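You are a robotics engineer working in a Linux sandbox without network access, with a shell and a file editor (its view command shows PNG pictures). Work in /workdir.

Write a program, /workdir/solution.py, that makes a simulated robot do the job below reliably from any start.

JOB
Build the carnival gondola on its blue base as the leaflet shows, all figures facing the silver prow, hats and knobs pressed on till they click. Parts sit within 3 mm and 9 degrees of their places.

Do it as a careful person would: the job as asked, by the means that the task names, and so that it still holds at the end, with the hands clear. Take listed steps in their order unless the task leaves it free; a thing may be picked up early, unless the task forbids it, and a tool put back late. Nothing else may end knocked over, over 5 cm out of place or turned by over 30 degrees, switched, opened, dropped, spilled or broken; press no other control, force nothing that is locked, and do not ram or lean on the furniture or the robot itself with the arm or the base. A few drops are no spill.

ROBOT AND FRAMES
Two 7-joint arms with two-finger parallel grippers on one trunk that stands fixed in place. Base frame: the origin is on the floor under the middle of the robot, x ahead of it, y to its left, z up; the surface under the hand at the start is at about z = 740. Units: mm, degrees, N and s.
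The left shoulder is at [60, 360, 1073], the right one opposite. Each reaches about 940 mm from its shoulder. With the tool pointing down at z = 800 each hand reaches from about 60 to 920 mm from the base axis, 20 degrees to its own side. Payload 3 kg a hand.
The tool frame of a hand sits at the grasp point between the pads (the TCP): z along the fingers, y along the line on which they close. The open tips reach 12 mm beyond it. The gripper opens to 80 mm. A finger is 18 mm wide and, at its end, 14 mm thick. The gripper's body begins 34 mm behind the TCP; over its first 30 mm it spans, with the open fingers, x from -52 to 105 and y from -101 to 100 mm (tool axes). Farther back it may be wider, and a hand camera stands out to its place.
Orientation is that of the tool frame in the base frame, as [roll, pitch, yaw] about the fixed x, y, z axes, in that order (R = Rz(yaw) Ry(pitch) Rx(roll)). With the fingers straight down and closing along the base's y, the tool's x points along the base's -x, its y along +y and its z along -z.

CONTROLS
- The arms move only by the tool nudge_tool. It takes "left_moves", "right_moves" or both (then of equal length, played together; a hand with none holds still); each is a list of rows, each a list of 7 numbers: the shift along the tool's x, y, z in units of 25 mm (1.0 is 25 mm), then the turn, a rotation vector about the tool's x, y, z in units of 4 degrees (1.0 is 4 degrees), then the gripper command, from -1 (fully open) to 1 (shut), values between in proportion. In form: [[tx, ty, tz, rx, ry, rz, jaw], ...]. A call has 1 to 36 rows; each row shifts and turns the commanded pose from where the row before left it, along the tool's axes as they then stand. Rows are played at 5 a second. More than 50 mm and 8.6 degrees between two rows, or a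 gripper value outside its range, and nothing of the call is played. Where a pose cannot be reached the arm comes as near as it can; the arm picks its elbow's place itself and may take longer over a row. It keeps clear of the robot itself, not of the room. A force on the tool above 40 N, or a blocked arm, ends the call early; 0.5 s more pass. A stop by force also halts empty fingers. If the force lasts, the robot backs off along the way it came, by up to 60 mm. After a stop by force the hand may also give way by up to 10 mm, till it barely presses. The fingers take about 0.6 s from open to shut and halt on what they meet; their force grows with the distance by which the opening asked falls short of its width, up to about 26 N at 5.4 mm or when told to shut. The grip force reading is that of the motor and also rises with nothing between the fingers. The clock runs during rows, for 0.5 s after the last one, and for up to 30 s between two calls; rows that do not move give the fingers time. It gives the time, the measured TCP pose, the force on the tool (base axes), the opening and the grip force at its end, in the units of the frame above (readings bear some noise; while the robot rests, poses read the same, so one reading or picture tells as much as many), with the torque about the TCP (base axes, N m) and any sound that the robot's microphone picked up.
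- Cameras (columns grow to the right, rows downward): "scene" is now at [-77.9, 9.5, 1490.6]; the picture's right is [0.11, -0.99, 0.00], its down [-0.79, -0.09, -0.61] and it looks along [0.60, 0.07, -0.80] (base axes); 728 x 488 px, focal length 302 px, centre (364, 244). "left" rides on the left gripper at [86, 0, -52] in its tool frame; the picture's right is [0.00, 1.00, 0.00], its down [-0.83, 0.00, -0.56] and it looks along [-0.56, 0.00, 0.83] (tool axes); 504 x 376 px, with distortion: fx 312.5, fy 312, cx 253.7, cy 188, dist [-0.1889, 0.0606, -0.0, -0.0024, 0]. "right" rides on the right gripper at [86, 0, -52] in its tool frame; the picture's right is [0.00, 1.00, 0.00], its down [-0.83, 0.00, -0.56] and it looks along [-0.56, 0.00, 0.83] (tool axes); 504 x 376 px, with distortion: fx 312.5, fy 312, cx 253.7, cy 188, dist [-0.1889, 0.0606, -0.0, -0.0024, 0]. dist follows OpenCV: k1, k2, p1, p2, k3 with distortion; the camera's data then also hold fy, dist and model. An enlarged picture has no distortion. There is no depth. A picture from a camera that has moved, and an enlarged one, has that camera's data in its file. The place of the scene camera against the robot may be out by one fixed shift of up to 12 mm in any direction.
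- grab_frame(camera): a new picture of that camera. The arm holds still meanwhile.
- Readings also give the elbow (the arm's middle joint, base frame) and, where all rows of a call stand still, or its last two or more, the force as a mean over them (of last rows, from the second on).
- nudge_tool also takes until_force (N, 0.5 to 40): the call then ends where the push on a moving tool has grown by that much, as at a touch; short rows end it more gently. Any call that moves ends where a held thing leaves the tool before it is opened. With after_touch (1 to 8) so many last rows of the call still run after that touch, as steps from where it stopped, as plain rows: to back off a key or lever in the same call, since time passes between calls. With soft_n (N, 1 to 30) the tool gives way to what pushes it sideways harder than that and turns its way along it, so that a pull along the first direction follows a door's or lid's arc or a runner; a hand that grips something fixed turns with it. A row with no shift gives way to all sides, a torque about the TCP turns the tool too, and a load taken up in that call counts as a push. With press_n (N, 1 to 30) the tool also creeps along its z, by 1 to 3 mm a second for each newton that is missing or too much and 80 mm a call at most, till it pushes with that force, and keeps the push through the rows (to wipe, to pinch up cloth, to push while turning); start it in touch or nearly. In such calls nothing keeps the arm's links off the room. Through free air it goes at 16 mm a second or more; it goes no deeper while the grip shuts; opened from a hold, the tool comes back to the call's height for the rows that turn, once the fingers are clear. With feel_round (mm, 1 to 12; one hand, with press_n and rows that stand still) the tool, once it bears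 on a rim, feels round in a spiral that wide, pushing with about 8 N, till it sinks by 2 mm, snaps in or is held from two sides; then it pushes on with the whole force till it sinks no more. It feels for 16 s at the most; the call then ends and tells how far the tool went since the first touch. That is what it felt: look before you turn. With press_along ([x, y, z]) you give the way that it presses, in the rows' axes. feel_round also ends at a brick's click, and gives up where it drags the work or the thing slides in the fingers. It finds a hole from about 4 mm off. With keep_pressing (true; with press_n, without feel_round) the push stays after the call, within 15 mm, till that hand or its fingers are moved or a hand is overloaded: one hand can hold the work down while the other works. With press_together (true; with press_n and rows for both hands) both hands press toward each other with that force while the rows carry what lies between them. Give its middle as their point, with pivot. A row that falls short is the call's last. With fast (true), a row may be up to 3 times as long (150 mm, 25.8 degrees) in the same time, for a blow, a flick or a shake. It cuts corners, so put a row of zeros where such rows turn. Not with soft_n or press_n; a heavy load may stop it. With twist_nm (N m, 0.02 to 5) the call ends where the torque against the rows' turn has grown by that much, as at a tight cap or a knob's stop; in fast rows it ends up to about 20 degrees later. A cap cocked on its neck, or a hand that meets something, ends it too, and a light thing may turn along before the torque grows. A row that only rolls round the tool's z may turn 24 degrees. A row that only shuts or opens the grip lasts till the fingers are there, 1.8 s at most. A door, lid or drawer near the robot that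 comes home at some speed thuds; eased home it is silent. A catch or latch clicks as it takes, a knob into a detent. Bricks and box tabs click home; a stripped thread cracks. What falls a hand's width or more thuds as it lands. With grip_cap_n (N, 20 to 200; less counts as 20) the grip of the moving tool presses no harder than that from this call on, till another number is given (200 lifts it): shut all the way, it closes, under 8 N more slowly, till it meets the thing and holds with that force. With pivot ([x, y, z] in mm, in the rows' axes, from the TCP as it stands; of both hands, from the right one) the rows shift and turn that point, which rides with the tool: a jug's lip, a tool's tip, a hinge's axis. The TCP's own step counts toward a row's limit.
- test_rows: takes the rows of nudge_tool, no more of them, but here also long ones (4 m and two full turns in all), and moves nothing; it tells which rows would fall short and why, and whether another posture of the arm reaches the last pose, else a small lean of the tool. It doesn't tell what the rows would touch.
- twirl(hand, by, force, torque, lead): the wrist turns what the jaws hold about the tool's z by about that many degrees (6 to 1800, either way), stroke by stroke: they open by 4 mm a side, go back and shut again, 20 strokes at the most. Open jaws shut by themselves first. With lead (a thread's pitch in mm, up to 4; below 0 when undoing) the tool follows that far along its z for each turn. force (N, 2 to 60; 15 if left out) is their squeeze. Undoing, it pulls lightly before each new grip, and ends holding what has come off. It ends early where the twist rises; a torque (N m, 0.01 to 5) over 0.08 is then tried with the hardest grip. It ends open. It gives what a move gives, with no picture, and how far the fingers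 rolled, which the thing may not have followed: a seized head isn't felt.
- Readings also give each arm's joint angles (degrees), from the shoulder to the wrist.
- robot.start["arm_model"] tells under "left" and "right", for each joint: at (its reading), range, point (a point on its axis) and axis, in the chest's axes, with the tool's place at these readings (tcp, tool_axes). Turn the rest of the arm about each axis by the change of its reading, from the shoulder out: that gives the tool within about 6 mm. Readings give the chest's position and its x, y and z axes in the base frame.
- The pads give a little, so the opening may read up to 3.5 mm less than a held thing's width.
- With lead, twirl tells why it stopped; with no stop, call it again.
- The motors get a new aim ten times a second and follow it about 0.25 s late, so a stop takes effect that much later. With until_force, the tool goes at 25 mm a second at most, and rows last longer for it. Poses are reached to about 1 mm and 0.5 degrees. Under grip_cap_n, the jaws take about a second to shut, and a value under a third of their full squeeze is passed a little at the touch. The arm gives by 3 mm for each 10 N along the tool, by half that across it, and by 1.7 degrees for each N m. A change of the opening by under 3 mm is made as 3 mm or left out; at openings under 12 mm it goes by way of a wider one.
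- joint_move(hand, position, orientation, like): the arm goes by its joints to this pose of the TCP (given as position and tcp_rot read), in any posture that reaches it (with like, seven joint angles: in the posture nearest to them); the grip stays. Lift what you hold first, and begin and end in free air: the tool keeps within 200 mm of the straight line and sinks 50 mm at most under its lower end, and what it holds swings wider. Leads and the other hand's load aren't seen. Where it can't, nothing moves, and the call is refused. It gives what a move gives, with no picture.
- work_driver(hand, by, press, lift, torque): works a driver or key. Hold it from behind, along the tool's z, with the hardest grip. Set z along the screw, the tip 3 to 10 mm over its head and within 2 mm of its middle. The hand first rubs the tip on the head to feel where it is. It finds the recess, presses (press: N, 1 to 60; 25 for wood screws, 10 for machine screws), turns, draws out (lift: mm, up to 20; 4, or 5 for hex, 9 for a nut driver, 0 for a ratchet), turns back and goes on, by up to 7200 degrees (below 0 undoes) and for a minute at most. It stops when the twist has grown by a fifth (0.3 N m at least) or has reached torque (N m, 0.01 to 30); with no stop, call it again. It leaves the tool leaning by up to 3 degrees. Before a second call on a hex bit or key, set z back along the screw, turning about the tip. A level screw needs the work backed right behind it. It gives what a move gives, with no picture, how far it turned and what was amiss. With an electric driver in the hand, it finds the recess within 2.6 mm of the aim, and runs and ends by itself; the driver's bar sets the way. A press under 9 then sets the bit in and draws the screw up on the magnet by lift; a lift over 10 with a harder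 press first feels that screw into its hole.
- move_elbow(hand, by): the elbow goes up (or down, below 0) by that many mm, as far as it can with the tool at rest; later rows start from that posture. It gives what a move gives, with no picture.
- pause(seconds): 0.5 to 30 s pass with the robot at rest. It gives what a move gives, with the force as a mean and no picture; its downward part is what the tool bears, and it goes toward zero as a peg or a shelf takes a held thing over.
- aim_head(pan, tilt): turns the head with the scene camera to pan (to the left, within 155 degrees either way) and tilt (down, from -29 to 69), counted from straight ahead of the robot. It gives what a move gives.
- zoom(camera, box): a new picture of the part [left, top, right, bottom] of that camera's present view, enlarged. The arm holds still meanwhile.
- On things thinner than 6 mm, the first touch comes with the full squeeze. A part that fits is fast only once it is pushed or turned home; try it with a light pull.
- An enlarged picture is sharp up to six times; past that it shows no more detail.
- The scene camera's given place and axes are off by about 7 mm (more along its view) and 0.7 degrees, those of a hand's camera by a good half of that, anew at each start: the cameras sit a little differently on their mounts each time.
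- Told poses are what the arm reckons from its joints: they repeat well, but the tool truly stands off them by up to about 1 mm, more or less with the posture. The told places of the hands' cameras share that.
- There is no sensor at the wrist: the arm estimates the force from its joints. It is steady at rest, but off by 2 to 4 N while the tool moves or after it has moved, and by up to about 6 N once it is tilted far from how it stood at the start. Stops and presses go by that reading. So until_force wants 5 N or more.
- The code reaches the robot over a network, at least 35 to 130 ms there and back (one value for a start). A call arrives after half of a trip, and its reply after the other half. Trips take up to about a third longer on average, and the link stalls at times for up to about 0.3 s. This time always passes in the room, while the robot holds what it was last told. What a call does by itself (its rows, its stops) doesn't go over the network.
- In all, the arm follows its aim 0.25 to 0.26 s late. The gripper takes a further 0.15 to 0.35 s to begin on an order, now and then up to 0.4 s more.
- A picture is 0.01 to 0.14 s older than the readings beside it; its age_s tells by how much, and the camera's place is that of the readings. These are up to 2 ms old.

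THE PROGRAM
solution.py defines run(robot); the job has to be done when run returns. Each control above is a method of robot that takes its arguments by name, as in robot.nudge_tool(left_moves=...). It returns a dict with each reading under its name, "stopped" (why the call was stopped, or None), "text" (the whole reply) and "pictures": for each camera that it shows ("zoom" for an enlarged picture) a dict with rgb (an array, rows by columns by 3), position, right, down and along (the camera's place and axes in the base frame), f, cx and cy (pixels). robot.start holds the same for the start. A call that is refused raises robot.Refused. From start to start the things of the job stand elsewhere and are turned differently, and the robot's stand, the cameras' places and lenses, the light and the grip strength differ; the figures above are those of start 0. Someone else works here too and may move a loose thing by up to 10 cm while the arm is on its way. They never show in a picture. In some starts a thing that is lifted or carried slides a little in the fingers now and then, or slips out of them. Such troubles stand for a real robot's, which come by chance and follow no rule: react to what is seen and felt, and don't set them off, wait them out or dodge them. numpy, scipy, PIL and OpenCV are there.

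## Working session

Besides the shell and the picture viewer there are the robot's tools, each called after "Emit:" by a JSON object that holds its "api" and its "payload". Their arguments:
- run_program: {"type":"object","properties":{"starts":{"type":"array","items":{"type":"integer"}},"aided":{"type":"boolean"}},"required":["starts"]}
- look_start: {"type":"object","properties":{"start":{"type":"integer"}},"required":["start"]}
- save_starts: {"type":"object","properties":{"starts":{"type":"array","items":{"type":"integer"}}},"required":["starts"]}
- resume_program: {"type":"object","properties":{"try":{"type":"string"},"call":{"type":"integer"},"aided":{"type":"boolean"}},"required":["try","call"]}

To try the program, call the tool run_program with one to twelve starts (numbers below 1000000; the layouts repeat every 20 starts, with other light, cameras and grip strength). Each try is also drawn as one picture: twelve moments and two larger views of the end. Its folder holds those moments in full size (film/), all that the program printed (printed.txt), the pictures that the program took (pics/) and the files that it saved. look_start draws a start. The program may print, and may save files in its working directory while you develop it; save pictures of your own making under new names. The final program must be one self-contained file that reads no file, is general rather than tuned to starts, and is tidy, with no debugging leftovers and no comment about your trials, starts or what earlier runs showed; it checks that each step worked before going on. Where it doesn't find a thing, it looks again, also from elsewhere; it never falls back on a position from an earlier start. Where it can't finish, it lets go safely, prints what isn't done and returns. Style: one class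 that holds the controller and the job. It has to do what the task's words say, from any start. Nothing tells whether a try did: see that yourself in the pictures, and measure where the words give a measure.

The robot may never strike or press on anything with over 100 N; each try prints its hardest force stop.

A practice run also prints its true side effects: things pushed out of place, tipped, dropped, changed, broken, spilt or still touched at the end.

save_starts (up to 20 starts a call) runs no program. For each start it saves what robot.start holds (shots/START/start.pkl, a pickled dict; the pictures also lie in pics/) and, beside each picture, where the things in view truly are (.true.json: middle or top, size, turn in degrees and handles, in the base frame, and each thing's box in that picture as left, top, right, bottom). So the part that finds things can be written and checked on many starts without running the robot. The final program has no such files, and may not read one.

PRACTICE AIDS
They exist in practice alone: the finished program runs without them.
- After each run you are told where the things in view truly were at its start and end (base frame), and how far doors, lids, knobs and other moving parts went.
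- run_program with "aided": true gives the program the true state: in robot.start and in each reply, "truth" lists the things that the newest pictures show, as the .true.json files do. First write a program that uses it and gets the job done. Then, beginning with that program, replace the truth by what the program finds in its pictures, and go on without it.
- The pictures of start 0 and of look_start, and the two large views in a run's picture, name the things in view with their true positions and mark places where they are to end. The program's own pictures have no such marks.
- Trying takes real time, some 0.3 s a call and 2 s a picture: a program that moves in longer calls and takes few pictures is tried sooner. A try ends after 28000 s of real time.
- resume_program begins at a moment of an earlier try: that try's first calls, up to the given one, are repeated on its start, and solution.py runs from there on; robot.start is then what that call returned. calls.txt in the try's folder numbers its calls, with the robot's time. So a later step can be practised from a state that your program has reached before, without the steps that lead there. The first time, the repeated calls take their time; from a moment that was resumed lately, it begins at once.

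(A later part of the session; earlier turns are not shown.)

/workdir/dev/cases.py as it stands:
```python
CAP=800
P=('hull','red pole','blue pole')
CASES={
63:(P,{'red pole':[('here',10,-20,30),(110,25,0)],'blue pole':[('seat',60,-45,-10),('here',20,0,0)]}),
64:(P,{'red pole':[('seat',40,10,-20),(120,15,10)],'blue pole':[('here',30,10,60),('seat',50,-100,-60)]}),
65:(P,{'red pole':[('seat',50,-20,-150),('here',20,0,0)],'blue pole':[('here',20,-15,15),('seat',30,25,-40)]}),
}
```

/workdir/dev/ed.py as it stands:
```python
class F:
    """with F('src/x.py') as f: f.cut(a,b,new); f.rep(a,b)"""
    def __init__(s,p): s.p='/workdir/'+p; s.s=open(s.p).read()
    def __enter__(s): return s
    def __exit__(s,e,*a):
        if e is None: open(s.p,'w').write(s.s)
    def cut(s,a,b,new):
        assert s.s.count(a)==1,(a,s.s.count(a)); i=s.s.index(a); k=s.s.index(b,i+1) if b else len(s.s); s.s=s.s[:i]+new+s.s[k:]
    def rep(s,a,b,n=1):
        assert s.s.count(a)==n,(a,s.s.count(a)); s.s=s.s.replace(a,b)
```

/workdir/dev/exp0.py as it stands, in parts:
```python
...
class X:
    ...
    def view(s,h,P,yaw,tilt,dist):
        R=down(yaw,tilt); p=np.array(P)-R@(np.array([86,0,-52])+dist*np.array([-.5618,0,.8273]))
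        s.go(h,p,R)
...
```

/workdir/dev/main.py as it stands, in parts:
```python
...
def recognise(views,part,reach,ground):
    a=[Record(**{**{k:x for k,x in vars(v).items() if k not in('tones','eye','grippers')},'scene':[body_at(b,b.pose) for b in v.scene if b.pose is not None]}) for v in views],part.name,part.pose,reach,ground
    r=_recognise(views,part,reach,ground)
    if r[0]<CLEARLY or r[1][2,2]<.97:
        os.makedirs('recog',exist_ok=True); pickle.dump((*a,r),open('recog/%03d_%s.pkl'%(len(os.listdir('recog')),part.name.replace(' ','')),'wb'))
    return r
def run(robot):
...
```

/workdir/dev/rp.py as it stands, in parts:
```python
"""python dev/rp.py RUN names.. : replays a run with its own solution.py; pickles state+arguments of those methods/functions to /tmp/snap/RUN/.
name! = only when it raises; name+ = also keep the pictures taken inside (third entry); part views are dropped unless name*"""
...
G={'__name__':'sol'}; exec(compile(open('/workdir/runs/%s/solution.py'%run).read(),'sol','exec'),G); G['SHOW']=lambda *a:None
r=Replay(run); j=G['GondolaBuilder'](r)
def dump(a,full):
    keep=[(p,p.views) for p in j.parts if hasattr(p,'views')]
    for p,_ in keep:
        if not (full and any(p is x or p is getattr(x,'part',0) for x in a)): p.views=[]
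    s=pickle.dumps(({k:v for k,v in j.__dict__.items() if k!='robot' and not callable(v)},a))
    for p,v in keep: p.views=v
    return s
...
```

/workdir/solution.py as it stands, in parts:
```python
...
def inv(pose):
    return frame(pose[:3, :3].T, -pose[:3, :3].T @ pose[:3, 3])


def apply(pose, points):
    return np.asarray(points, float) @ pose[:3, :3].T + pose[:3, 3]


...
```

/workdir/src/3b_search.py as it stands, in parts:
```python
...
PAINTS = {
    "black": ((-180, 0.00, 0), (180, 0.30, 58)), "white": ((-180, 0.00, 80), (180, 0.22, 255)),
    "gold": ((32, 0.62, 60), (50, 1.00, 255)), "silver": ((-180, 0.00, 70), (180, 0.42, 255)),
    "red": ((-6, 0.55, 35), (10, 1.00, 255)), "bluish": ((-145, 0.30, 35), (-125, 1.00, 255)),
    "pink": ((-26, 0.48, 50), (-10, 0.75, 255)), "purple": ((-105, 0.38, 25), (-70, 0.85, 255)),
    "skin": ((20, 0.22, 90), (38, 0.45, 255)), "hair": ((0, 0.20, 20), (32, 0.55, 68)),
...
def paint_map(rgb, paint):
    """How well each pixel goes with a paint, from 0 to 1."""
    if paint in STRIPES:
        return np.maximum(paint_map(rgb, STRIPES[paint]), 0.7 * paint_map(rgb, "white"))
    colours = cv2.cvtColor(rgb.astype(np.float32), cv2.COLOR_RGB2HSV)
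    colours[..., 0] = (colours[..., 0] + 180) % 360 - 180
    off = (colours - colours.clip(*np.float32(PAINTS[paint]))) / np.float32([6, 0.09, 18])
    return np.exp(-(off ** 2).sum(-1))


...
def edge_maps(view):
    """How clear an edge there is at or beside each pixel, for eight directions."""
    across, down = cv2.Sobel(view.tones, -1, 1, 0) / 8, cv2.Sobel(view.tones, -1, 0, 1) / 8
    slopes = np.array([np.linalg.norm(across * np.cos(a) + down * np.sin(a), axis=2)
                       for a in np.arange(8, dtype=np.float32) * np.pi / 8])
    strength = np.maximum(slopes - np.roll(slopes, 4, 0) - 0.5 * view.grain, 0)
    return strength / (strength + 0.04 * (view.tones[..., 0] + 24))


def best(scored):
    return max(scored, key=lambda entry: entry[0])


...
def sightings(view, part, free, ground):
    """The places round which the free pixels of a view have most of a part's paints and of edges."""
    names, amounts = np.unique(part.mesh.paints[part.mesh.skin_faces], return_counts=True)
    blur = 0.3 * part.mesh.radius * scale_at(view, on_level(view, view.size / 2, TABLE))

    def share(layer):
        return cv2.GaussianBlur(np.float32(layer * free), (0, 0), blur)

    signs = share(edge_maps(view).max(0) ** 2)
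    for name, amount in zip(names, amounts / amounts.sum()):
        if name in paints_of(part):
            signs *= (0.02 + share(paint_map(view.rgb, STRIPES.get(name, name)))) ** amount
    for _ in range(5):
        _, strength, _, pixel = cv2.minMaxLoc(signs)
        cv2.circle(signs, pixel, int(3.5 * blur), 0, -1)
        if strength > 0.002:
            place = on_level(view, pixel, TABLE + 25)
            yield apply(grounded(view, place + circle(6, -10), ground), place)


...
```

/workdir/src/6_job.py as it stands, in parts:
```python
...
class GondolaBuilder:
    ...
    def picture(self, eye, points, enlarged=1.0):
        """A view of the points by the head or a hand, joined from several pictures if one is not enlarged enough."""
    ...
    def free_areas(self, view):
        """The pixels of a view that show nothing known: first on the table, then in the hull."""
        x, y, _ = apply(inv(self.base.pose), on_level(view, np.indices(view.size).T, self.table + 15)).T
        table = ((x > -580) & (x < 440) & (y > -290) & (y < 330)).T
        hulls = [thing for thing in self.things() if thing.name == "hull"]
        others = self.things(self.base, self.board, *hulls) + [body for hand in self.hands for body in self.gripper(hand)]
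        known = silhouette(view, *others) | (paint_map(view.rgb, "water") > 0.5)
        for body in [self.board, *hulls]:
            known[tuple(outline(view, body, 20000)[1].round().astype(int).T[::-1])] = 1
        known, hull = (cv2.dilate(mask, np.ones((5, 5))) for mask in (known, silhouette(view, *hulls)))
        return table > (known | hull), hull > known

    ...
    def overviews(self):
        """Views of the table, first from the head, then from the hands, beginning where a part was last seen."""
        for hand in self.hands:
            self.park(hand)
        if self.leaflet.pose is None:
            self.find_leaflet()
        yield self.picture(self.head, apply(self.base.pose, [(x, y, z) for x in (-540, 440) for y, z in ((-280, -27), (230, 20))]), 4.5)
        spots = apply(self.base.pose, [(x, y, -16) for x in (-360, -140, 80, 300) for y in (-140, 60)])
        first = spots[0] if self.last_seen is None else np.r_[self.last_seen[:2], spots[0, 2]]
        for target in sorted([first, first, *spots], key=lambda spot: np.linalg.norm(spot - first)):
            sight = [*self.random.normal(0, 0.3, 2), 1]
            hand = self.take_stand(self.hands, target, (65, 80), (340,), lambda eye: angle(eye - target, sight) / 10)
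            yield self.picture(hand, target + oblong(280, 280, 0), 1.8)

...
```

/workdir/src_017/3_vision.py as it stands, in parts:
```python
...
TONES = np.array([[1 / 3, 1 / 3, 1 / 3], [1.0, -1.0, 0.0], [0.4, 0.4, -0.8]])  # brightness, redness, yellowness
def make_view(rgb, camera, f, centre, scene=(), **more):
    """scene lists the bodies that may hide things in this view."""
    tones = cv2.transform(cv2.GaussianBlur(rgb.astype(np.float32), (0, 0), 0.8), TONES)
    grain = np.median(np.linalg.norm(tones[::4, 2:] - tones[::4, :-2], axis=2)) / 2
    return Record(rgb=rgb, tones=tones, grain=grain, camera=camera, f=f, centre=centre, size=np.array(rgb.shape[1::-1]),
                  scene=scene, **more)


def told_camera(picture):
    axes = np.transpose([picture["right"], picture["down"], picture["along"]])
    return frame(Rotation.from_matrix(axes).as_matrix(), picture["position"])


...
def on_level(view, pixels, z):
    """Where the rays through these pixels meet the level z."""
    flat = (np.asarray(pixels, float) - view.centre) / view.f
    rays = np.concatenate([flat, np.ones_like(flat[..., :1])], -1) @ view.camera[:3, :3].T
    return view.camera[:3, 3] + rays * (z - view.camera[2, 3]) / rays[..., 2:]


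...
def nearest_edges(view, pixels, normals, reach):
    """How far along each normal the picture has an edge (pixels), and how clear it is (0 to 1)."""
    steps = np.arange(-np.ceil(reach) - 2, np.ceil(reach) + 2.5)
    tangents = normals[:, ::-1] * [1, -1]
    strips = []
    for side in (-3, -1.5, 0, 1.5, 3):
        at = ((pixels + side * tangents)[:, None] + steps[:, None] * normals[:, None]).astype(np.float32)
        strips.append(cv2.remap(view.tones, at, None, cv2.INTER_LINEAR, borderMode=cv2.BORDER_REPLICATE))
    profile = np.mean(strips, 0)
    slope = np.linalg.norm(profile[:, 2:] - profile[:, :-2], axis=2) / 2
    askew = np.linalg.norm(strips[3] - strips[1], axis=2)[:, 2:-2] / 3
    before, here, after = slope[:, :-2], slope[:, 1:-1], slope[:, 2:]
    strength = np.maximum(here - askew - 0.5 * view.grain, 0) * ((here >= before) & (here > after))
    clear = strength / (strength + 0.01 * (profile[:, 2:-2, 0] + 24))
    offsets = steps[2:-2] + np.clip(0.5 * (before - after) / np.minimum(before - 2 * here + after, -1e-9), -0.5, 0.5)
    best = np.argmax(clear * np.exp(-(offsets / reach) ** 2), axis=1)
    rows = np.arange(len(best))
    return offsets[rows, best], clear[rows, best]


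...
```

```bash
cd /workdir && grep -n "tones\|grain" src/*.py | grep -v "^src/3_vision.py:[0-9]:" | cut -c1-140 && python - <<'E'
exec(open('dev/ed.py').read())
with F('src/3_vision.py') as f:
    f.cut('''    tones = cv2.transform(''','''def told_camera''','''    packed = rgb.tobytes(), rgb.shape
    return Record(rgb=unpacked(*packed), packed=packed, camera=camera, f=f, centre=centre,
                  size=np.array(rgb.shape[1::-1]), scene=scene, **more)


def unpacked(data, shape):
    return np.frombuffer(data, np.uint8).reshape(shape)


@functools.lru_cache(8)
def tones_and_grain(packed):
    tones = cv2.transform(cv2.GaussianBlur(unpacked(*packed).astype(np.float32), (0, 0), 0.8), TONES)
    return tones, np.median(np.linalg.norm(tones[::4, 2:] - tones[::4, :-2], axis=2)) / 2


''')
    f.rep('''    strips = []
''','''    tones, grain = tones_and_grain(view.packed)
    strips = []
''')
    f.rep('view.tones','tones'); f.rep('view.grain','grain')
with F('src/3b_search.py') as f:
    f.cut('''    across, down = cv2.Sobel''','''def best(''','''    tones, grain = tones_and_grain(view.packed)
    across, down = cv2.Sobel(tones, -1, 1, 0, scale=1 / 8), cv2.Sobel(tones, -1, 0, 1, scale=1 / 8)
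    xx, xy, yy = (np.einsum("ijk,ijk->ij", a, b) for a, b in ((across, across), (across, down), (down, down)))
    del across, down
    for double in np.arange(8, dtype=np.float32) * np.pi / 4:
        excess = (xx - yy) * np.cos(double) + 2 * xy * np.sin(double)
        strength = np.sqrt(np.abs(xx + yy + excess) / 2) - np.sqrt(np.abs(xx + yy - excess) / 2)
        strength = np.maximum(strength - 0.5 * grain, 0)
        yield strength / (strength + 0.04 * (tones[..., 0] + 24))


''')
    f.rep('signs = share(edge_maps(view).max(0) ** 2)','signs = share(functools.reduce(np.maximum, edge_maps(view)) ** 2)')
    f.rep('''    off = (colours - colours.clip(*np.float32(PAINTS[paint]))) / np.float32([6, 0.09, 18])
    return np.exp(-(off ** 2).sum(-1))''','''    colours -= colours.clip(*np.float32(PAINTS[paint]))
    return np.exp(-(colours ** 2 @ np.float32([6, 0.09, 18]) ** -2))''')
with F('src/6_job.py') as f:
    f.rep('''        x, y, _ = apply(inv(self.base.pose), on_level(view, np.indices(view.size).T, self.table + 15)).T
        table = ((x > -580) & (x < 440) & (y > -290) & (y < 330)).T
''','''        x, y, _ = apply(inv(self.base.pose), on_level(view, 4 * np.indices(view.size // 4).T, self.table + 15)).T
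        table = cv2.resize(np.uint8((x > -580) & (x < 440) & (y > -290) & (y < 330)).T, view.rgb.shape[1::-1])
''')
    f.rep('''        yield self.picture(self.head, apply(self.base.pose, [(x, y, z) for x in (-540, 440) for y, z in ((-280, -27), (230, 20))]), 4.5)
''','''        corners = [(x, y, z) for x in (-540, 440) for y, z in ((-280, -27), (230, 20))]
        yield from 2 * [self.picture(self.head, apply(self.base.pose, corners), 4.5)]
''')
    f.rep('''"""Views of the table, first from the head, then from the hands, beginning where a part was last seen."""''','''"""Views of the table: twice that of the head, then from the hands, beginning where a part was last seen."""''')
with F('dev/main.py') as f:
    f.rep("('tones','eye','grippers')","('packed','eye','grippers')")
E
./build.sh dev/rec.py dev/cases.py dev/main.py; timeout 550 python dev/mem.py 024_start107 /workdir/solution.py; diff /tmp/mem/log.txt runs/024_start107/log.txt | head
```

```text
src/3_vision.py:10:    grain = np.median(np.linalg.norm(tones[::4, 2:] - tones[::4, :-2], axis=2)) / 2
src/3_vision.py:11:    return Record(rgb=rgb, tones=tones, grain=grain, camera=camera, f=f, centre=centre, size=np.array(rgb.shape[1::-1]),
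src/3_vision.py:114:        strips.append(cv2.remap(view.tones, at, None, cv2.INTER_LINEAR, borderMode=cv2.BORDER_REPLICATE))
src/3_vision.py:119:    strength = np.maximum(here - askew - 0.5 * view.grain, 0) * ((here >= before) & (here > after))
src/3b_search.py:62:    across, down = cv2.Sobel(view.tones, -1, 1, 0) / 8, cv2.Sobel(view.tones, -1, 0, 1) / 8
src/3b_search.py:65:    strength = np.maximum(slopes - np.roll(slopes, 4, 0) - 0.5 * view.grain, 0)
src/3b_search.py:66:    return strength / (strength + 0.04 * (view.tones[..., 0] + 24))
2155 solution.py
imports 36
built 56 (6046762, 13953581)
log over at 125 nudge_tool
plan [136, 190, 187]; choose [136, 190, 187]; locate [120, 163, 151]; spot [114, 163, 185]; free_areas [56, 125, 150]; get_ready [48, 54, 105]; inspect [38, 95, 151]; route [25, 109, 187]; relief [24, 190, 238]; seek [23, 108, 185]; calibrate [19, 51, 104]; picture [15, 103, 187]; fit [13, 112, 187]; find_base [11, 17, 67]; shrunk [10, 103, 185]; viewpoints [10, 68, 185]; blue_slab [9, 17, 65]; find_leaflet [7, 50, 108]; make_view [5, 103, 187]; hidden [5, 109, 187]; arm_gaps [1, 109, 187]; edge_maps [0, 102, 185]; postures [0, 190, 238]; sunk [0, 190, 238]; arm_sunk [0, 190, 238]; sightings [0, 80, 185]
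now 108 anon 187 maxrss 290 cpu 102.956144116
```

```bash
cd /workdir && python - <<'E'
exec(open('dev/ed.py').read())
with F('dev/rp.py') as f:
    f.rep("def dump(a,full):","""class Null(list):
    def append(s,x): pass
if not any('+' in n for n in sys.argv[2:]): r.seen=Null()
only,todo=G['CASES'].get(int(run.split('start')[-1]),(None,{})); G['sabotage'](j,todo)
if only:
    _add=j.add; j.add=lambda p:_add(p) if p.name in only else None
if '_recognise' not in G:
    _m=open('/workdir/dev/main.py').read(); exec(_m[_m.index('_recognise=recognise'):_m.index('def run(')].replace("'packed'","'tones'"),G)
def dump(a,full):""")
E
rm -rf runs/024_start1* runs/024_start63 runs/024_start65; (nice python dev/rp.py 022_start62 > /tmp/rp62.txt 2>&1 &)
```

```text
(no output)
```

Emit:
{"api": "run_program", "payload": {"starts": [101,63,65,106,107,108,109,110]}}

```text
start 101: the program ran to its end; ended at 1410 s after 905 calls; force stops 0; side effects: none; picture: runs/025_start101/film.png
truly, at the start (base frame, mm): gondola hull middle [446.0, -120.0, 773.0], turned -90.0 degrees; red seat middle [587.0, 309.0, 767.0], turned 125.0 degrees; pink lady figure middle [679.0, 96.0, 765.0], turned 124.0 degrees; purple gentleman figure middle [404.0, 81.0, 776.0], turned 56.0 degrees; striped gondolier figure middle [462.0, 245.0, 776.0], turned -105.0 degrees; silver prow comb middle [633.0, -370.0, 793.0], turned -90.0 degrees; gold stern curl middle [573.0, -361.0, 783.0], turned -90.0 degrees; wooden oar middle [513.0, -380.0, 797.0], turned -90.0 degrees; little lantern middle [485.0, -339.0, 775.0], turned 131.0 degrees; red striped pole middle [583.0, -465.0, 810.0], turned -90.0 degrees; blue striped pole middle [518.0, -465.0, 810.0], turned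 -90.0 degrees; straw hat middle [404.0, 140.0, 756.0], turned -14.0 degrees; black hat middle [583.0, 229.0, 757.0], turned -90.0 degrees; gold knob middle [596.0, -370.0, 758.0], turned 5.0 degrees; gold knob middle [606.0, -404.0, 758.0], turned -26.0 degrees; canal base middle [583.0, -120.0, 763.0], turned -90.0 degrees
truly, at the end (base frame, mm): gondola hull middle [575.0, -120.0, 789.0], turned -90.0 degrees; red seat middle [575.0, -82.0, 796.0], turned -90.0 degrees; pink lady figure middle [575.0, -85.0, 812.0], turned -91.0 degrees; purple gentleman figure middle [575.0, -148.0, 800.0], turned -90.0 degrees; striped gondolier figure middle [574.0, -40.0, 823.0], turned -90.0 degrees; silver prow comb middle [575.0, -248.0, 827.0], turned -90.0 degrees; gold stern curl middle [575.0, -1.0, 817.0], turned -90.0 degrees; wooden oar middle [537.0, -6.0, 796.0], turned -90.0 degrees; little lantern middle [574.0, -205.0, 807.0], turned 90.0 degrees; red striped pole middle [630.0, -84.0, 809.0], turned -51.0 degrees; blue striped pole middle [630.0, -159.0, 809.0], turned -63.0 degrees; straw hat middle [574.0, -40.0, 847.0], turned -46.0 degrees; black hat middle [575.0, -151.0, 825.0], turned -90.0 degrees; gold knob middle [630.0, -84.0, 868.0], turned -76.0 degrees

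start 63: the program ran to its end; ended at 549 s after 389 calls; force stops 0; side effects: none; picture: runs/025_start63/film.png
truly, at the start (base frame, mm): gondola hull middle [396.0, 30.0, 773.0], turned -90.0 degrees; red seat middle [653.0, 357.0, 755.0], turned 134.0 degrees; pink lady figure middle [608.0, 283.0, 776.0], turned 97.0 degrees; purple gentleman figure middle [452.0, 313.0, 776.0], turned -73.0 degrees; striped gondolier figure middle [532.0, 461.0, 765.0], turned 27.0 degrees; silver prow comb middle [583.0, -220.0, 793.0], turned -90.0 degrees; gold stern curl middle [523.0, -211.0, 783.0], turned -90.0 degrees; wooden oar middle [463.0, -230.0, 797.0], turned -90.0 degrees; little lantern middle [560.0, -247.0, 775.0], turned -72.0 degrees; red striped pole middle [533.0, -315.0, 810.0], turned -90.0 degrees; blue striped pole middle [468.0, -315.0, 810.0], turned -90.0 degrees; straw hat middle [324.0, 204.0, 756.0], turned -28.0 degrees; black hat middle [533.0, 379.0, 757.0], turned -90.0 degrees; gold knob middle [494.0, -239.0, 758.0], turned -106.0 degrees; gold knob middle [508.0, -309.0, 758.0], turned -34.0 degrees; canal base middle [533.0, 30.0, 763.0], turned -90.0 degrees
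truly, at the end (base frame, mm): gondola hull middle [524.0, 30.0, 789.0], turned -90.0 degrees; red seat middle [653.0, 357.0, 755.0], turned 134.0 degrees; pink lady figure middle [608.0, 283.0, 776.0], turned 97.0 degrees; purple gentleman figure middle [452.0, 313.0, 776.0], turned -73.0 degrees; striped gondolier figure middle [532.0, 461.0, 765.0], turned 27.0 degrees; silver prow comb middle [583.0, -220.0, 793.0], turned -90.0 degrees; gold stern curl middle [523.0, -211.0, 783.0], turned -90.0 degrees; wooden oar middle [463.0, -230.0, 797.0], turned -90.0 degrees; little lantern middle [560.0, -247.0, 775.0], turned -72.0 degrees; red striped pole middle [580.0, 65.0, 809.0], turned -17.0 degrees; blue striped pole middle [580.0, -10.0, 809.0], turned -54.0 degrees; straw hat middle [324.0, 204.0, 756.0], turned -28.0 degrees; black hat middle [533.0, 379.0, 757.0], turned -90.0 degrees; gold knob middle [495.0, -240.0, 758.0], turned -54.0 degrees; gold knob middle [509.0, -308.0, 758.0], turned 34.0 degrees; red tape gun middle [487.0, -736.0, 769.0], turned 10.0 degrees

start 65: the program ran to its end; ended at 1095 s after 494 calls; force stops 0; side effects: none; picture: runs/025_start65/film.png
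truly, at the start (base frame, mm): gondola hull middle [396.0, 30.0, 773.0], turned -90.0 degrees; red seat middle [421.0, 310.0, 772.0], turned 38.0 degrees; pink lady figure middle [464.0, 439.0, 776.0], turned 169.0 degrees; purple gentleman figure middle [383.0, 253.0, 776.0], turned -87.0 degrees; striped gondolier figure middle [652.0, 387.0, 749.0], turned -90.0 degrees; silver prow comb middle [583.0, -219.0, 793.0], turned -90.0 degrees; gold stern curl middle [523.0, -210.0, 783.0], turned -90.0 degrees; wooden oar middle [463.0, -229.0, 797.0], turned -90.0 degrees; little lantern middle [551.0, -246.0, 775.0], turned 88.0 degrees; red striped pole middle [533.0, -315.0, 810.0], turned -90.0 degrees; blue striped pole middle [468.0, -315.0, 810.0], turned -90.0 degrees; straw hat middle [684.0, 266.0, 745.0], turned 42.0 degrees; black hat middle [533.0, 379.0, 757.0], turned -90.0 degrees; gondola leaflet middle [792.0, -27.0, 873.0], turned -107.0 degrees; canal base middle [533.0, 30.0, 763.0], turned -90.0 degrees; folded teal t-shirt middle [613.0, -504.0, 771.0], turned -89.0 degrees
truly, at the end (base frame, mm): gondola hull middle [525.0, 30.0, 789.0], turned -90.0 degrees; red seat middle [421.0, 310.0, 772.0], turned 38.0 degrees; pink lady figure middle [464.0, 439.0, 776.0], turned 169.0 degrees; purple gentleman figure middle [383.0, 253.0, 776.0], turned -87.0 degrees; striped gondolier figure middle [652.0, 387.0, 749.0], turned -90.0 degrees; silver prow comb middle [583.0, -220.0, 793.0], turned -90.0 degrees; gold stern curl middle [523.0, -210.0, 783.0], turned -90.0 degrees; wooden oar middle [463.0, -229.0, 797.0], turned -90.0 degrees; little lantern middle [551.0, -246.0, 775.0], turned 88.0 degrees; red striped pole middle [580.0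, 66.0, 809.0], turned -4.0 degrees; blue striped pole middle [580.0, -10.0, 809.0], turned -150.0 degrees; straw hat middle [684.0, 266.0, 745.0], turned 42.0 degrees; black hat middle [533.0, 379.0, 757.0], turned -90.0 degrees; gold knob middle [500.0, -268.0, 758.0], turned 2.0 degrees; red tape gun middle [487.0, -736.0, 769.0], turned 10.0 degrees; brown carton left bottom flap middle [408.0, -910.0, 748.0], turned to 0.0 degrees (shut 90.0, open 0.0)
truly, parts that move: brown carton left bottom flap turns from 90 (shut) to 0 (open) degrees: 0 at the start, 0 to 0 on the way, 0 at the end

start 106: the program ran to its end; ended at 1356 s after 819 calls; force stops 0; side effects: none; picture: runs/025_start106/film.png
truly, at the start (base frame, mm): gondola hull middle [396.0, -20.0, 773.0], turned -90.0 degrees; red seat middle [444.0, 381.0, 772.0], turned -106.0 degrees; pink lady figure middle [310.0, 5.0, 776.0], turned 9.0 degrees; purple gentleman figure middle [616.0, 248.0, 776.0], turned 65.0 degrees; striped gondolier figure middle [339.0, 230.0, 776.0], turned 103.0 degrees; silver prow comb middle [583.0, -270.0, 793.0], turned -90.0 degrees; gold stern curl middle [523.0, -261.0, 783.0], turned -90.0 degrees; wooden oar middle [463.0, -280.0, 797.0], turned -90.0 degrees; little lantern middle [672.0, -302.0, 764.0], turned -153.0 degrees; red striped pole middle [533.0, -365.0, 810.0], turned -90.0 degrees; blue striped pole middle [468.0, -365.0, 810.0], turned -90.0 degrees; straw hat middle [705.0, 313.0, 745.0], turned -136.0 degrees; black hat middle [533.0, 329.0, 757.0], turned -90.0 degrees; gold knob middle [374.0, -289.0, 758.0], turned -11.0 degrees; canal base middle [533.0, -20.0, 763.0], turned -90.0 degrees; gondola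 work board middle [458.0, -20.0, 754.0], turned -90.0 degrees
truly, at the end (base frame, mm): gondola hull middle [525.0, -21.0, 789.0], turned -90.0 degrees; red seat middle [526.0, 16.0, 796.0], turned -90.0 degrees; pink lady figure middle [526.0, 12.0, 812.0], turned -90.0 degrees; purple gentleman figure middle [525.0, -49.0, 800.0], turned -91.0 degrees; striped gondolier figure middle [526.0, 59.0, 823.0], turned -89.0 degrees; silver prow comb middle [525.0, -149.0, 827.0], turned -90.0 degrees; gold stern curl middle [525.0, 97.0, 817.0], turned -90.0 degrees; wooden oar middle [487.0, 92.0, 796.0], turned -90.0 degrees; little lantern middle [525.0, -106.0, 807.0], turned -90.0 degrees; red striped pole middle [580.0, 14.0, 809.0], turned -59.0 degrees; blue striped pole middle [580.0, -61.0, 809.0], turned -55.0 degrees; straw hat middle [526.0, 59.0, 847.0], turned -163.0 degrees; black hat middle [525.0, -52.0, 826.0], turned -91.0 degrees; gold knob middle [580.0, 14.0, 868.0], turned 32.0 degrees; red tape gun middle [487.0, -786.0, 769.0], turned 10.0 degrees

start 107: the program ran to its end; ended at 1260 s after 755 calls; force stops 0; side effects: none; picture: runs/025_start107/film.png
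truly, at the start (base frame, mm): gondola hull middle [396.0, -20.0, 773.0], turned -90.0 degrees; red seat middle [338.0, 163.0, 772.0], turned -88.0 degrees; pink lady figure middle [408.0, 336.0, 776.0], turned -9.0 degrees; purple gentleman figure middle [509.0, 226.0, 776.0], turned -122.0 degrees; striped gondolier figure middle [534.0, 294.0, 776.0], turned -179.0 degrees; silver prow comb middle [583.0, -269.0, 793.0], turned -90.0 degrees; gold stern curl middle [523.0, -260.0, 783.0], turned -90.0 degrees; wooden oar middle [463.0, -279.0, 797.0], turned -90.0 degrees; little lantern middle [655.0, -231.0, 764.0], turned -178.0 degrees; red striped pole middle [533.0, -365.0, 810.0], turned -90.0 degrees; blue striped pole middle [468.0, -365.0, 810.0], turned -90.0 degrees; straw hat middle [407.0, 259.0, 756.0], turned 175.0 degrees; black hat middle [533.0, 329.0, 757.0], turned -90.0 degrees; gold knob middle [546.0, -277.0, 758.0], turned 121.0 degrees; canal base middle [533.0, -20.0, 763.0], turned -90.0 degrees; gondola work board middle [458.0, -20.0, 754.0], turned -90.0 degrees
truly, at the end (base frame, mm): gondola hull middle [526.0, -20.0, 789.0], turned -90.0 degrees; red seat middle [526.0, 16.0, 796.0], turned -90.0 degrees; pink lady figure middle [526.0, 13.0, 812.0], turned -90.0 degrees; purple gentleman figure middle [525.0, -48.0, 800.0], turned -90.0 degrees; striped gondolier figure middle [526.0, 60.0, 823.0], turned -90.0 degrees; silver prow comb middle [525.0, -149.0, 827.0], turned -90.0 degrees; gold stern curl middle [526.0, 98.0, 817.0], turned -90.0 degrees; wooden oar middle [488.0, 93.0, 796.0], turned -90.0 degrees; little lantern middle [525.0, -105.0, 807.0], turned 179.0 degrees; red striped pole middle [581.0, 15.0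, 809.0], turned -55.0 degrees; blue striped pole middle [580.0, -60.0, 809.0], turned -47.0 degrees; straw hat middle [526.0, 60.0, 847.0], turned 161.0 degrees; black hat middle [525.0, -51.0, 826.0], turned -91.0 degrees; gold knob middle [581.0, 15.0, 868.0], turned 76.0 degrees; red tape gun middle [487.0, -786.0, 769.0], turned 10.0 degrees

start 108: the program ran to its end; ended at 1169 s after 758 calls; force stops 0; side effects: none; picture: runs/025_start108/film.png
truly, at the start (base frame, mm): gondola hull middle [396.0, -20.0, 773.0], turned -90.0 degrees; red seat middle [595.0, 358.0, 772.0], turned -98.0 degrees; pink lady figure middle [344.0, 205.0, 776.0], turned -131.0 degrees; purple gentleman figure middle [434.0, 343.0, 776.0], turned -154.0 degrees; striped gondolier figure middle [334.0, 8.0, 776.0], turned -123.0 degrees; silver prow comb middle [583.0, -269.0, 793.0], turned -90.0 degrees; gold stern curl middle [523.0, -260.0, 783.0], turned -90.0 degrees; wooden oar middle [463.0, -279.0, 797.0], turned -90.0 degrees; little lantern middle [661.0, -249.0, 764.0], turned -67.0 degrees; red striped pole middle [533.0, -365.0, 810.0], turned -90.0 degrees; blue striped pole middle [468.0, -365.0, 810.0], turned -90.0 degrees; straw hat middle [665.0, 260.0, 745.0], turned -116.0 degrees; black hat middle [533.0, 329.0, 757.0], turned -90.0 degrees; gold knob middle [647.0, -301.0, 747.0], turned -76.0 degrees; gold knob middle [551.0, -229.0, 758.0], turned -19.0 degrees; canal base middle [533.0, -20.0, 763.0], turned -90.0 degrees
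truly, at the end (base frame, mm): gondola hull middle [525.0, -20.0, 789.0], turned -90.0 degrees; red seat middle [525.0, 17.0, 796.0], turned -90.0 degrees; pink lady figure middle [525.0, 13.0, 812.0], turned -90.0 degrees; purple gentleman figure middle [525.0, -48.0, 800.0], turned -90.0 degrees; striped gondolier figure middle [526.0, 60.0, 823.0], turned -90.0 degrees; silver prow comb middle [524.0, -148.0, 827.0], turned -90.0 degrees; gold stern curl middle [526.0, 98.0, 817.0], turned -90.0 degrees; wooden oar middle [487.0, 93.0, 796.0], turned -90.0 degrees; red striped pole middle [580.0, 15.0, 809.0], turned -57.0 degrees; blue striped pole middle [580.0, -60.0, 809.0], turned -61.0 degrees; straw hat middle [526.0, 60.0, 847.0], turned -131.0 degrees; black hat middle [525.0, -51.0, 825.0], turned -92.0 degrees; gold knob middle [580.0, 15.0, 868.0], turned -46.0 degrees; red tape gun middle [487.0, -786.0, 769.0], turned 10.0 degrees

start 109: the program ran to its end; ended at 1195 s after 767 calls; force stops 0; side effects: none; picture: runs/025_start109/film.png
truly, at the start (base frame, mm): gondola hull middle [446.0, -20.0, 773.0], turned -90.0 degrees; red seat middle [531.0, 263.0, 772.0], turned -99.0 degrees; pink lady figure middle [706.0, 248.0, 749.0], turned 93.0 degrees; purple gentleman figure middle [442.0, 273.0, 776.0], turned 2.0 degrees; striped gondolier figure middle [417.0, 213.0, 776.0], turned -118.0 degrees; silver prow comb middle [633.0, -269.0, 793.0], turned -90.0 degrees; gold stern curl middle [573.0, -260.0, 783.0], turned -90.0 degrees; wooden oar middle [513.0, -279.0, 797.0], turned -90.0 degrees; little lantern middle [676.0, -351.0, 764.0], turned -142.0 degrees; red striped pole middle [583.0, -365.0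, 810.0], turned -90.0 degrees; blue striped pole middle [518.0, -365.0, 810.0], turned -90.0 degrees; straw hat middle [612.0, 229.0, 756.0], turned 153.0 degrees; black hat middle [583.0, 329.0, 757.0], turned -90.0 degrees; gold knob middle [606.0, -239.0, 758.0], turned -78.0 degrees; canal base middle [583.0, -20.0, 763.0], turned -90.0 degrees; gondola work board middle [508.0, -20.0, 754.0], turned -90.0 degrees
truly, at the end (base frame, mm): gondola hull middle [575.0, -20.0, 789.0], turned -90.0 degrees; red seat middle [576.0, 16.0, 796.0], turned -90.0 degrees; pink lady figure middle [576.0, 13.0, 812.0], turned -90.0 degrees; purple gentleman figure middle [576.0, -48.0, 800.0], turned -89.0 degrees; striped gondolier figure middle [576.0, 60.0, 823.0], turned -90.0 degrees; silver prow comb middle [575.0, -148.0, 827.0], turned -90.0 degrees; gold stern curl middle [576.0, 98.0, 817.0], turned -90.0 degrees; wooden oar middle [537.0, 93.0, 796.0], turned -90.0 degrees; red striped pole middle [630.0, 16.0, 809.0], turned -53.0 degrees; blue striped pole middle [630.0, -60.0, 809.0], turned -54.0 degrees; straw hat middle [576.0, 60.0, 847.0], turned 137.0 degrees; black hat middle [576.0, -51.0, 826.0], turned -91.0 degrees; gold knob middle [630.0, -60.0, 868.0], turned -78.0 degrees; gold knob middle [630.0, 15.0, 868.0], turned -34.0 degrees

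start 110: the program ran to its end; ended at 1112 s after 727 calls; force stops 0; side effects: none; picture: runs/025_start110/film.png
truly, at the start (base frame, mm): gondola hull middle [552.0, -52.0, 773.0], turned -84.0 degrees; red seat middle [726.0, 200.0, 772.0], turned -117.0 degrees; pink lady figure middle [489.0, -107.0, 776.0], turned -88.0 degrees; purple gentleman figure middle [572.0, 307.0, 776.0], turned -21.0 degrees; striped gondolier figure middle [780.0, 161.0, 765.0], turned 117.0 degrees; silver prow comb middle [733.0, -319.0, 793.0], turned -90.0 degrees; gold stern curl middle [673.0, -310.0, 783.0], turned -90.0 degrees; wooden oar middle [613.0, -329.0, 797.0], turned -90.0 degrees; little lantern middle [756.0, -417.0, 775.0], turned -55.0 degrees; red striped pole middle [683.0, -415.0, 810.0], turned -90.0 degrees; blue striped pole middle [618.0, -415.0, 810.0], turned -90.0 degrees; straw hat middle [764.0, 267.0, 756.0], turned -21.0 degrees; black hat middle [683.0, 279.0, 757.0], turned -90.0 degrees; gold knob middle [766.0, -365.0, 758.0], turned 39.0 degrees; gold knob middle [669.0, -388.0, 758.0], turned -19.0 degrees; gondola work board middle [608.0, -70.0, 754.0], turned -90.0 degrees
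truly, at the end (base frame, mm): gondola hull middle [675.0, -70.0, 789.0], turned -90.0 degrees; red seat middle [675.0, -34.0, 796.0], turned -90.0 degrees; pink lady figure middle [674.0, -37.0, 812.0], turned -90.0 degrees; purple gentleman figure middle [674.0, -98.0, 800.0], turned -90.0 degrees; striped gondolier figure middle [674.0, 10.0, 823.0], turned -90.0 degrees; silver prow comb middle [675.0, -198.0, 827.0], turned -90.0 degrees; gold stern curl middle [674.0, 48.0, 817.0], turned -90.0 degrees; wooden oar middle [637.0, 43.0, 796.0], turned -90.0 degrees; little lantern middle [675.0, -155.0, 807.0], turned 0.0 degrees; red striped pole middle [730.0, -34.0, 809.0], turned -45.0 degrees; blue striped pole middle [730.0, -110.0, 809.0], turned -75.0 degrees; straw hat middle [674.0, 10.0, 848.0], turned -40.0 degrees; black hat middle [674.0, -102.0, 825.0], turned -92.0 degrees; gold knob middle [730.0, -34.0, 868.0], turned -61.0 degrees
```

```bash
cd /workdir && for d in runs/025_*; do echo "== $d"; grep "inspect" $d/log.txt | awk -F'[][]' '{split($2,a," "); n=split($1,b," "); split($3,c," "); if (a[4]*a[4]+a[5]*a[5]>200 || b[n]<0.8 || c[2]>0.02) print}' | tr -s ' '; done
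```

```text
== runs/025_start101
 inspect seat 2 0.96 [587.03 301.96 746.88 -11.27 20.95 122.14] clash 0.00
 inspect black hat 2 0.4 [ 837.6 -450.97 755.42 -21.55 -105.24 -96.96] clash 0.00
 inspect black hat 3 0.33 [ 822.47 -455.37 752.64 -89.22 31. 50.86] clash 0.00
 inspect first knob 2 1.09 [ 609.42 -395.88 757.47 76.36 -47.72 9.05] clash 0.00
 inspect second knob 2 0.81 [ 598.53 -376.01 754.51 -30.86 -27.55 -5.22] clash 0.00
 inspect seat 2 0.82 [574.82 -86.17 778.24 -10.6 -10.55 -89.64] clash 0.00
 inspect first knob 2 1.13 [ 393.17 51.73 757.49 -34.67 -106.29 -106.27] clash 0.00
 inspect second knob 2 1.14 [561.27 207.67 757.48 62.23 -64.98 -12.51] clash 0.00
 inspect second knob 2 1.11 [573.3 220.11 757.52 70.16 -56.27 -8.23] clash 0.00
 inspect second knob 2 1.07 [572.11 216.39 757.51 75.55 98.68 124.35] clash 0.00
== runs/025_start106
 inspect hull 2 0.77 [396.45 -19.68 751.46 0.92 -0.63 -89.99] clash 0.00
 inspect oar 2 0.71 [ 464.35 -249.61 754.78 9.62 -5.35 -79.7 ] clash 0.00
 inspect first knob 2 1.09 [ 441.7 -363.85 757.85 32.38 -88.42 -53.5 ] clash 0.00
 inspect second knob 2 1.14 [ 365.32 -288.13 757.86 95.58 41.82 89.94] clash 0.00
 inspect seat 2 0.87 [525.36 12.72 778.22 -10.44 -10.2 -89.43] clash 0.00
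 inspect second knob 2 0.01 [ 387.32 -268.33 774.4 124.83 73.89 60.81] clash 0.00
 inspect second knob 3 0.0 [ 376.37 -287.39 751.96 89.64 24.32 -24.14] clash 0.00
 inspect second knob 2 1.11 [ 381.6 -387.14 757.88 20.23 -95.7 -70.07] clash 0.00
 inspect second knob 2 1.09 [ 350.35 76.94 757.83 -19.09 -104.38 -94.39] clash 0.00
== runs/025_start107
 inspect hull 2 0.71 [397.27 -19.72 750.96 1.83 -1.46 -90.04] clash 0.00
 inspect hull 3 0.77 [396.15 -19.62 750.4 0.35 -0.1 -90.12] clash 0.00
 inspect first knob 2 1.06 [ 428.15 -258.39 757.1 83.55 -37.58 27.44] clash 0.00
 inspect second knob 2 1.09 [ 551.46 -284.75 756.99 -2.89 -101.39 -81.39] clash 0.00
 inspect first knob 2 0.0 [ 447.92 -250.64 757.26 19.52 -176.07 1.29] clash 0.00
 inspect first knob 3 0.1 [ 447.58 -262.2 772.39 -133.33 -74.23 49.67] clash 0.00
 inspect first knob 2 1.12 [ 445.45 -320.31 757.03 86.46 -29.28 26.83] clash 0.00
 inspect second knob 2 1.07 [ 346.79 70.21 757. -25.06 -105.73 -100.38] clash 0.00
== runs/025_start108
 inspect first knob 2 1.07 [ 542.31 -226.82 757.18 99.52 28.3 87.3 ] clash 0.00
 inspect second knob 2 0.39 [ 553.16 -339.27 782.23 43.22 -91.42 101.54] clash 0.00
 inspect second knob 3 0.0 [ 579.76 -338.76 753.1 129.5 -55.8 17.35] clash 0.00
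 inspect second knob 2 1.14 [ 645.05 -292.64 746.38 90.74 -14.83 36.23] clash 0.00
 inspect first knob 2 1.08 [ 345.56 72.06 757.18 -23.3 -103.15 -93.06] clash 0.00
 inspect second knob 2 1.07 [ 342.56 71.53 757.18 -18.11 -106.96 -99.59] clash 0.00
== runs/025_start109
 inspect lady 2 1.01 [680.28 246.18 750.85 81.04 66.91 81.13] clash 0.00
 inspect second knob 2 1.05 [ 606.52 -229.44 757.79 86.56 -28.81 34.21] clash 0.00
 inspect first knob 2 0.2 [ 470.74 -261.87 786.06 -113.37 -66.87 -76.02] clash 0.00
 inspect first knob 3 0.01 [ 448.14 -282.45 785.16 -144.52 -59.14 52.92] clash 0.00
 inspect second knob 2 1.08 [ 393.35 92.55 757.78 -30.32 -106.11 -104.48] clash 0.00
== runs/025_start110
 inspect first knob 2 1.11 [ 660.51 -385.43 756.97 96.23 32.25 82.65] clash 0.00
 inspect second knob 2 1.12 [ 760.83 -372.39 756.99 73.06 101.79 125.8 ] clash 0.00
 inspect first knob 2 1.1 [ 491.32 21.37 756.98 -53.61 -106.58 -118.31] clash 0.00
 inspect second knob 2 1.09 [ 492.99 22.79 757.05 -39.95 -111.32 -115.84] clash 0.00
== runs/025_start63
 inspect seat 2 1.03 [638.8 372.18 753.73 99.85 -42.66 100.67] clash 0.00
 inspect first knob 2 1.11 [ 502.67 -301.44 756.41 95.53 -5.53 58.14] clash 0.00
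 inspect second knob 2 1.05 [ 501.61 -233.6 756.33 62.59 -63.93 -12.17] clash 0.00
 inspect red pole 2 1.16 [343.41 -91.93 754.91 -73.41 62.25 62.7 ] clash 0.00
 inspect blue pole 2 1.13 [515.64 23.88 779.47 -74.6 -31.58 -78.07] clash 0.03
 inspect blue pole 2 1.13 [513.63 -9.8 778.8 9.02 113.34 138.65] clash 0.09
== runs/025_start65
 inspect hull 2 0.1 [ 772.99 -276.09 773.37 -98.93 114.94 -40.32] clash 0.00
 inspect hull 3 0.1 [ 773.64 -274.83 773.44 -91.61 111.48 -46.26] clash 0.00
 inspect lantern 2 0.21 [ 419.63 -224.35 754.62 -62.66 65.18 52.87] clash 0.00
 inspect lantern 3 0.19 [ 418.61 -224.46 757.73 -73.38 57.32 37.15] clash 0.00
 inspect black hat 2 0.23 [ 779.28 -308.1 761.64 49.84 -96.9 86.72] clash 0.00
 inspect black hat 3 0.18 [ 772.81 -307.29 761.85 47.11 105.19 -106.28] clash 0.00
 inspect first knob 2 0.68 [ 550.74 -245.96 777.82 0.96 5.52 168.53] clash 0.00
 inspect first knob 3 0.62 [ 550.96 -246.3 778.17 -3.59 1.12 -10.86] clash 0.00
 inspect second knob 2 1.07 [ 499.48 -276.78 756.54 -31.2 -107.24 -106.08] clash 0.00
 inspect gondolier 2 0.92 [627.5 388.04 749.69 -82.36 64.27 -78.72] clash 0.00
 inspect lantern 2 0.76 [ 551.79 -245.11 749.69 0.71 -1.45 -12.73] clash 0.00
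 inspect red pole 2 0.13 [621.19 -40.69 759.04 56.79 89.81 -84.83] clash 0.00
 inspect red pole 3 0.13 [623.63 -39.84 753.05 56.03 86.67 -86.7 ] clash 0.00
 inspect red pole 2 0.34 [514.99 -41.53 791.92 -78.71 53.38 53.17] clash 0.14
 inspect red pole 3 0.17 [514.17 60.85 790.15 79.54 48.67 -48.85] clash 0.16
 inspect red pole 2 0.99 [ 563.02 -78.54 880.12 -177.44 -23.67 -0.49] clash 0.00
 inspect blue pole 2 1.25 [ 434.76 -301.49 755.28 -117.18 -22.71 117.76] clash 0.00
 inspect blue pole 2 1.15 [ 367.9 -165.47 755.08 -86.13 30.43 29.96] clash 0.00
```

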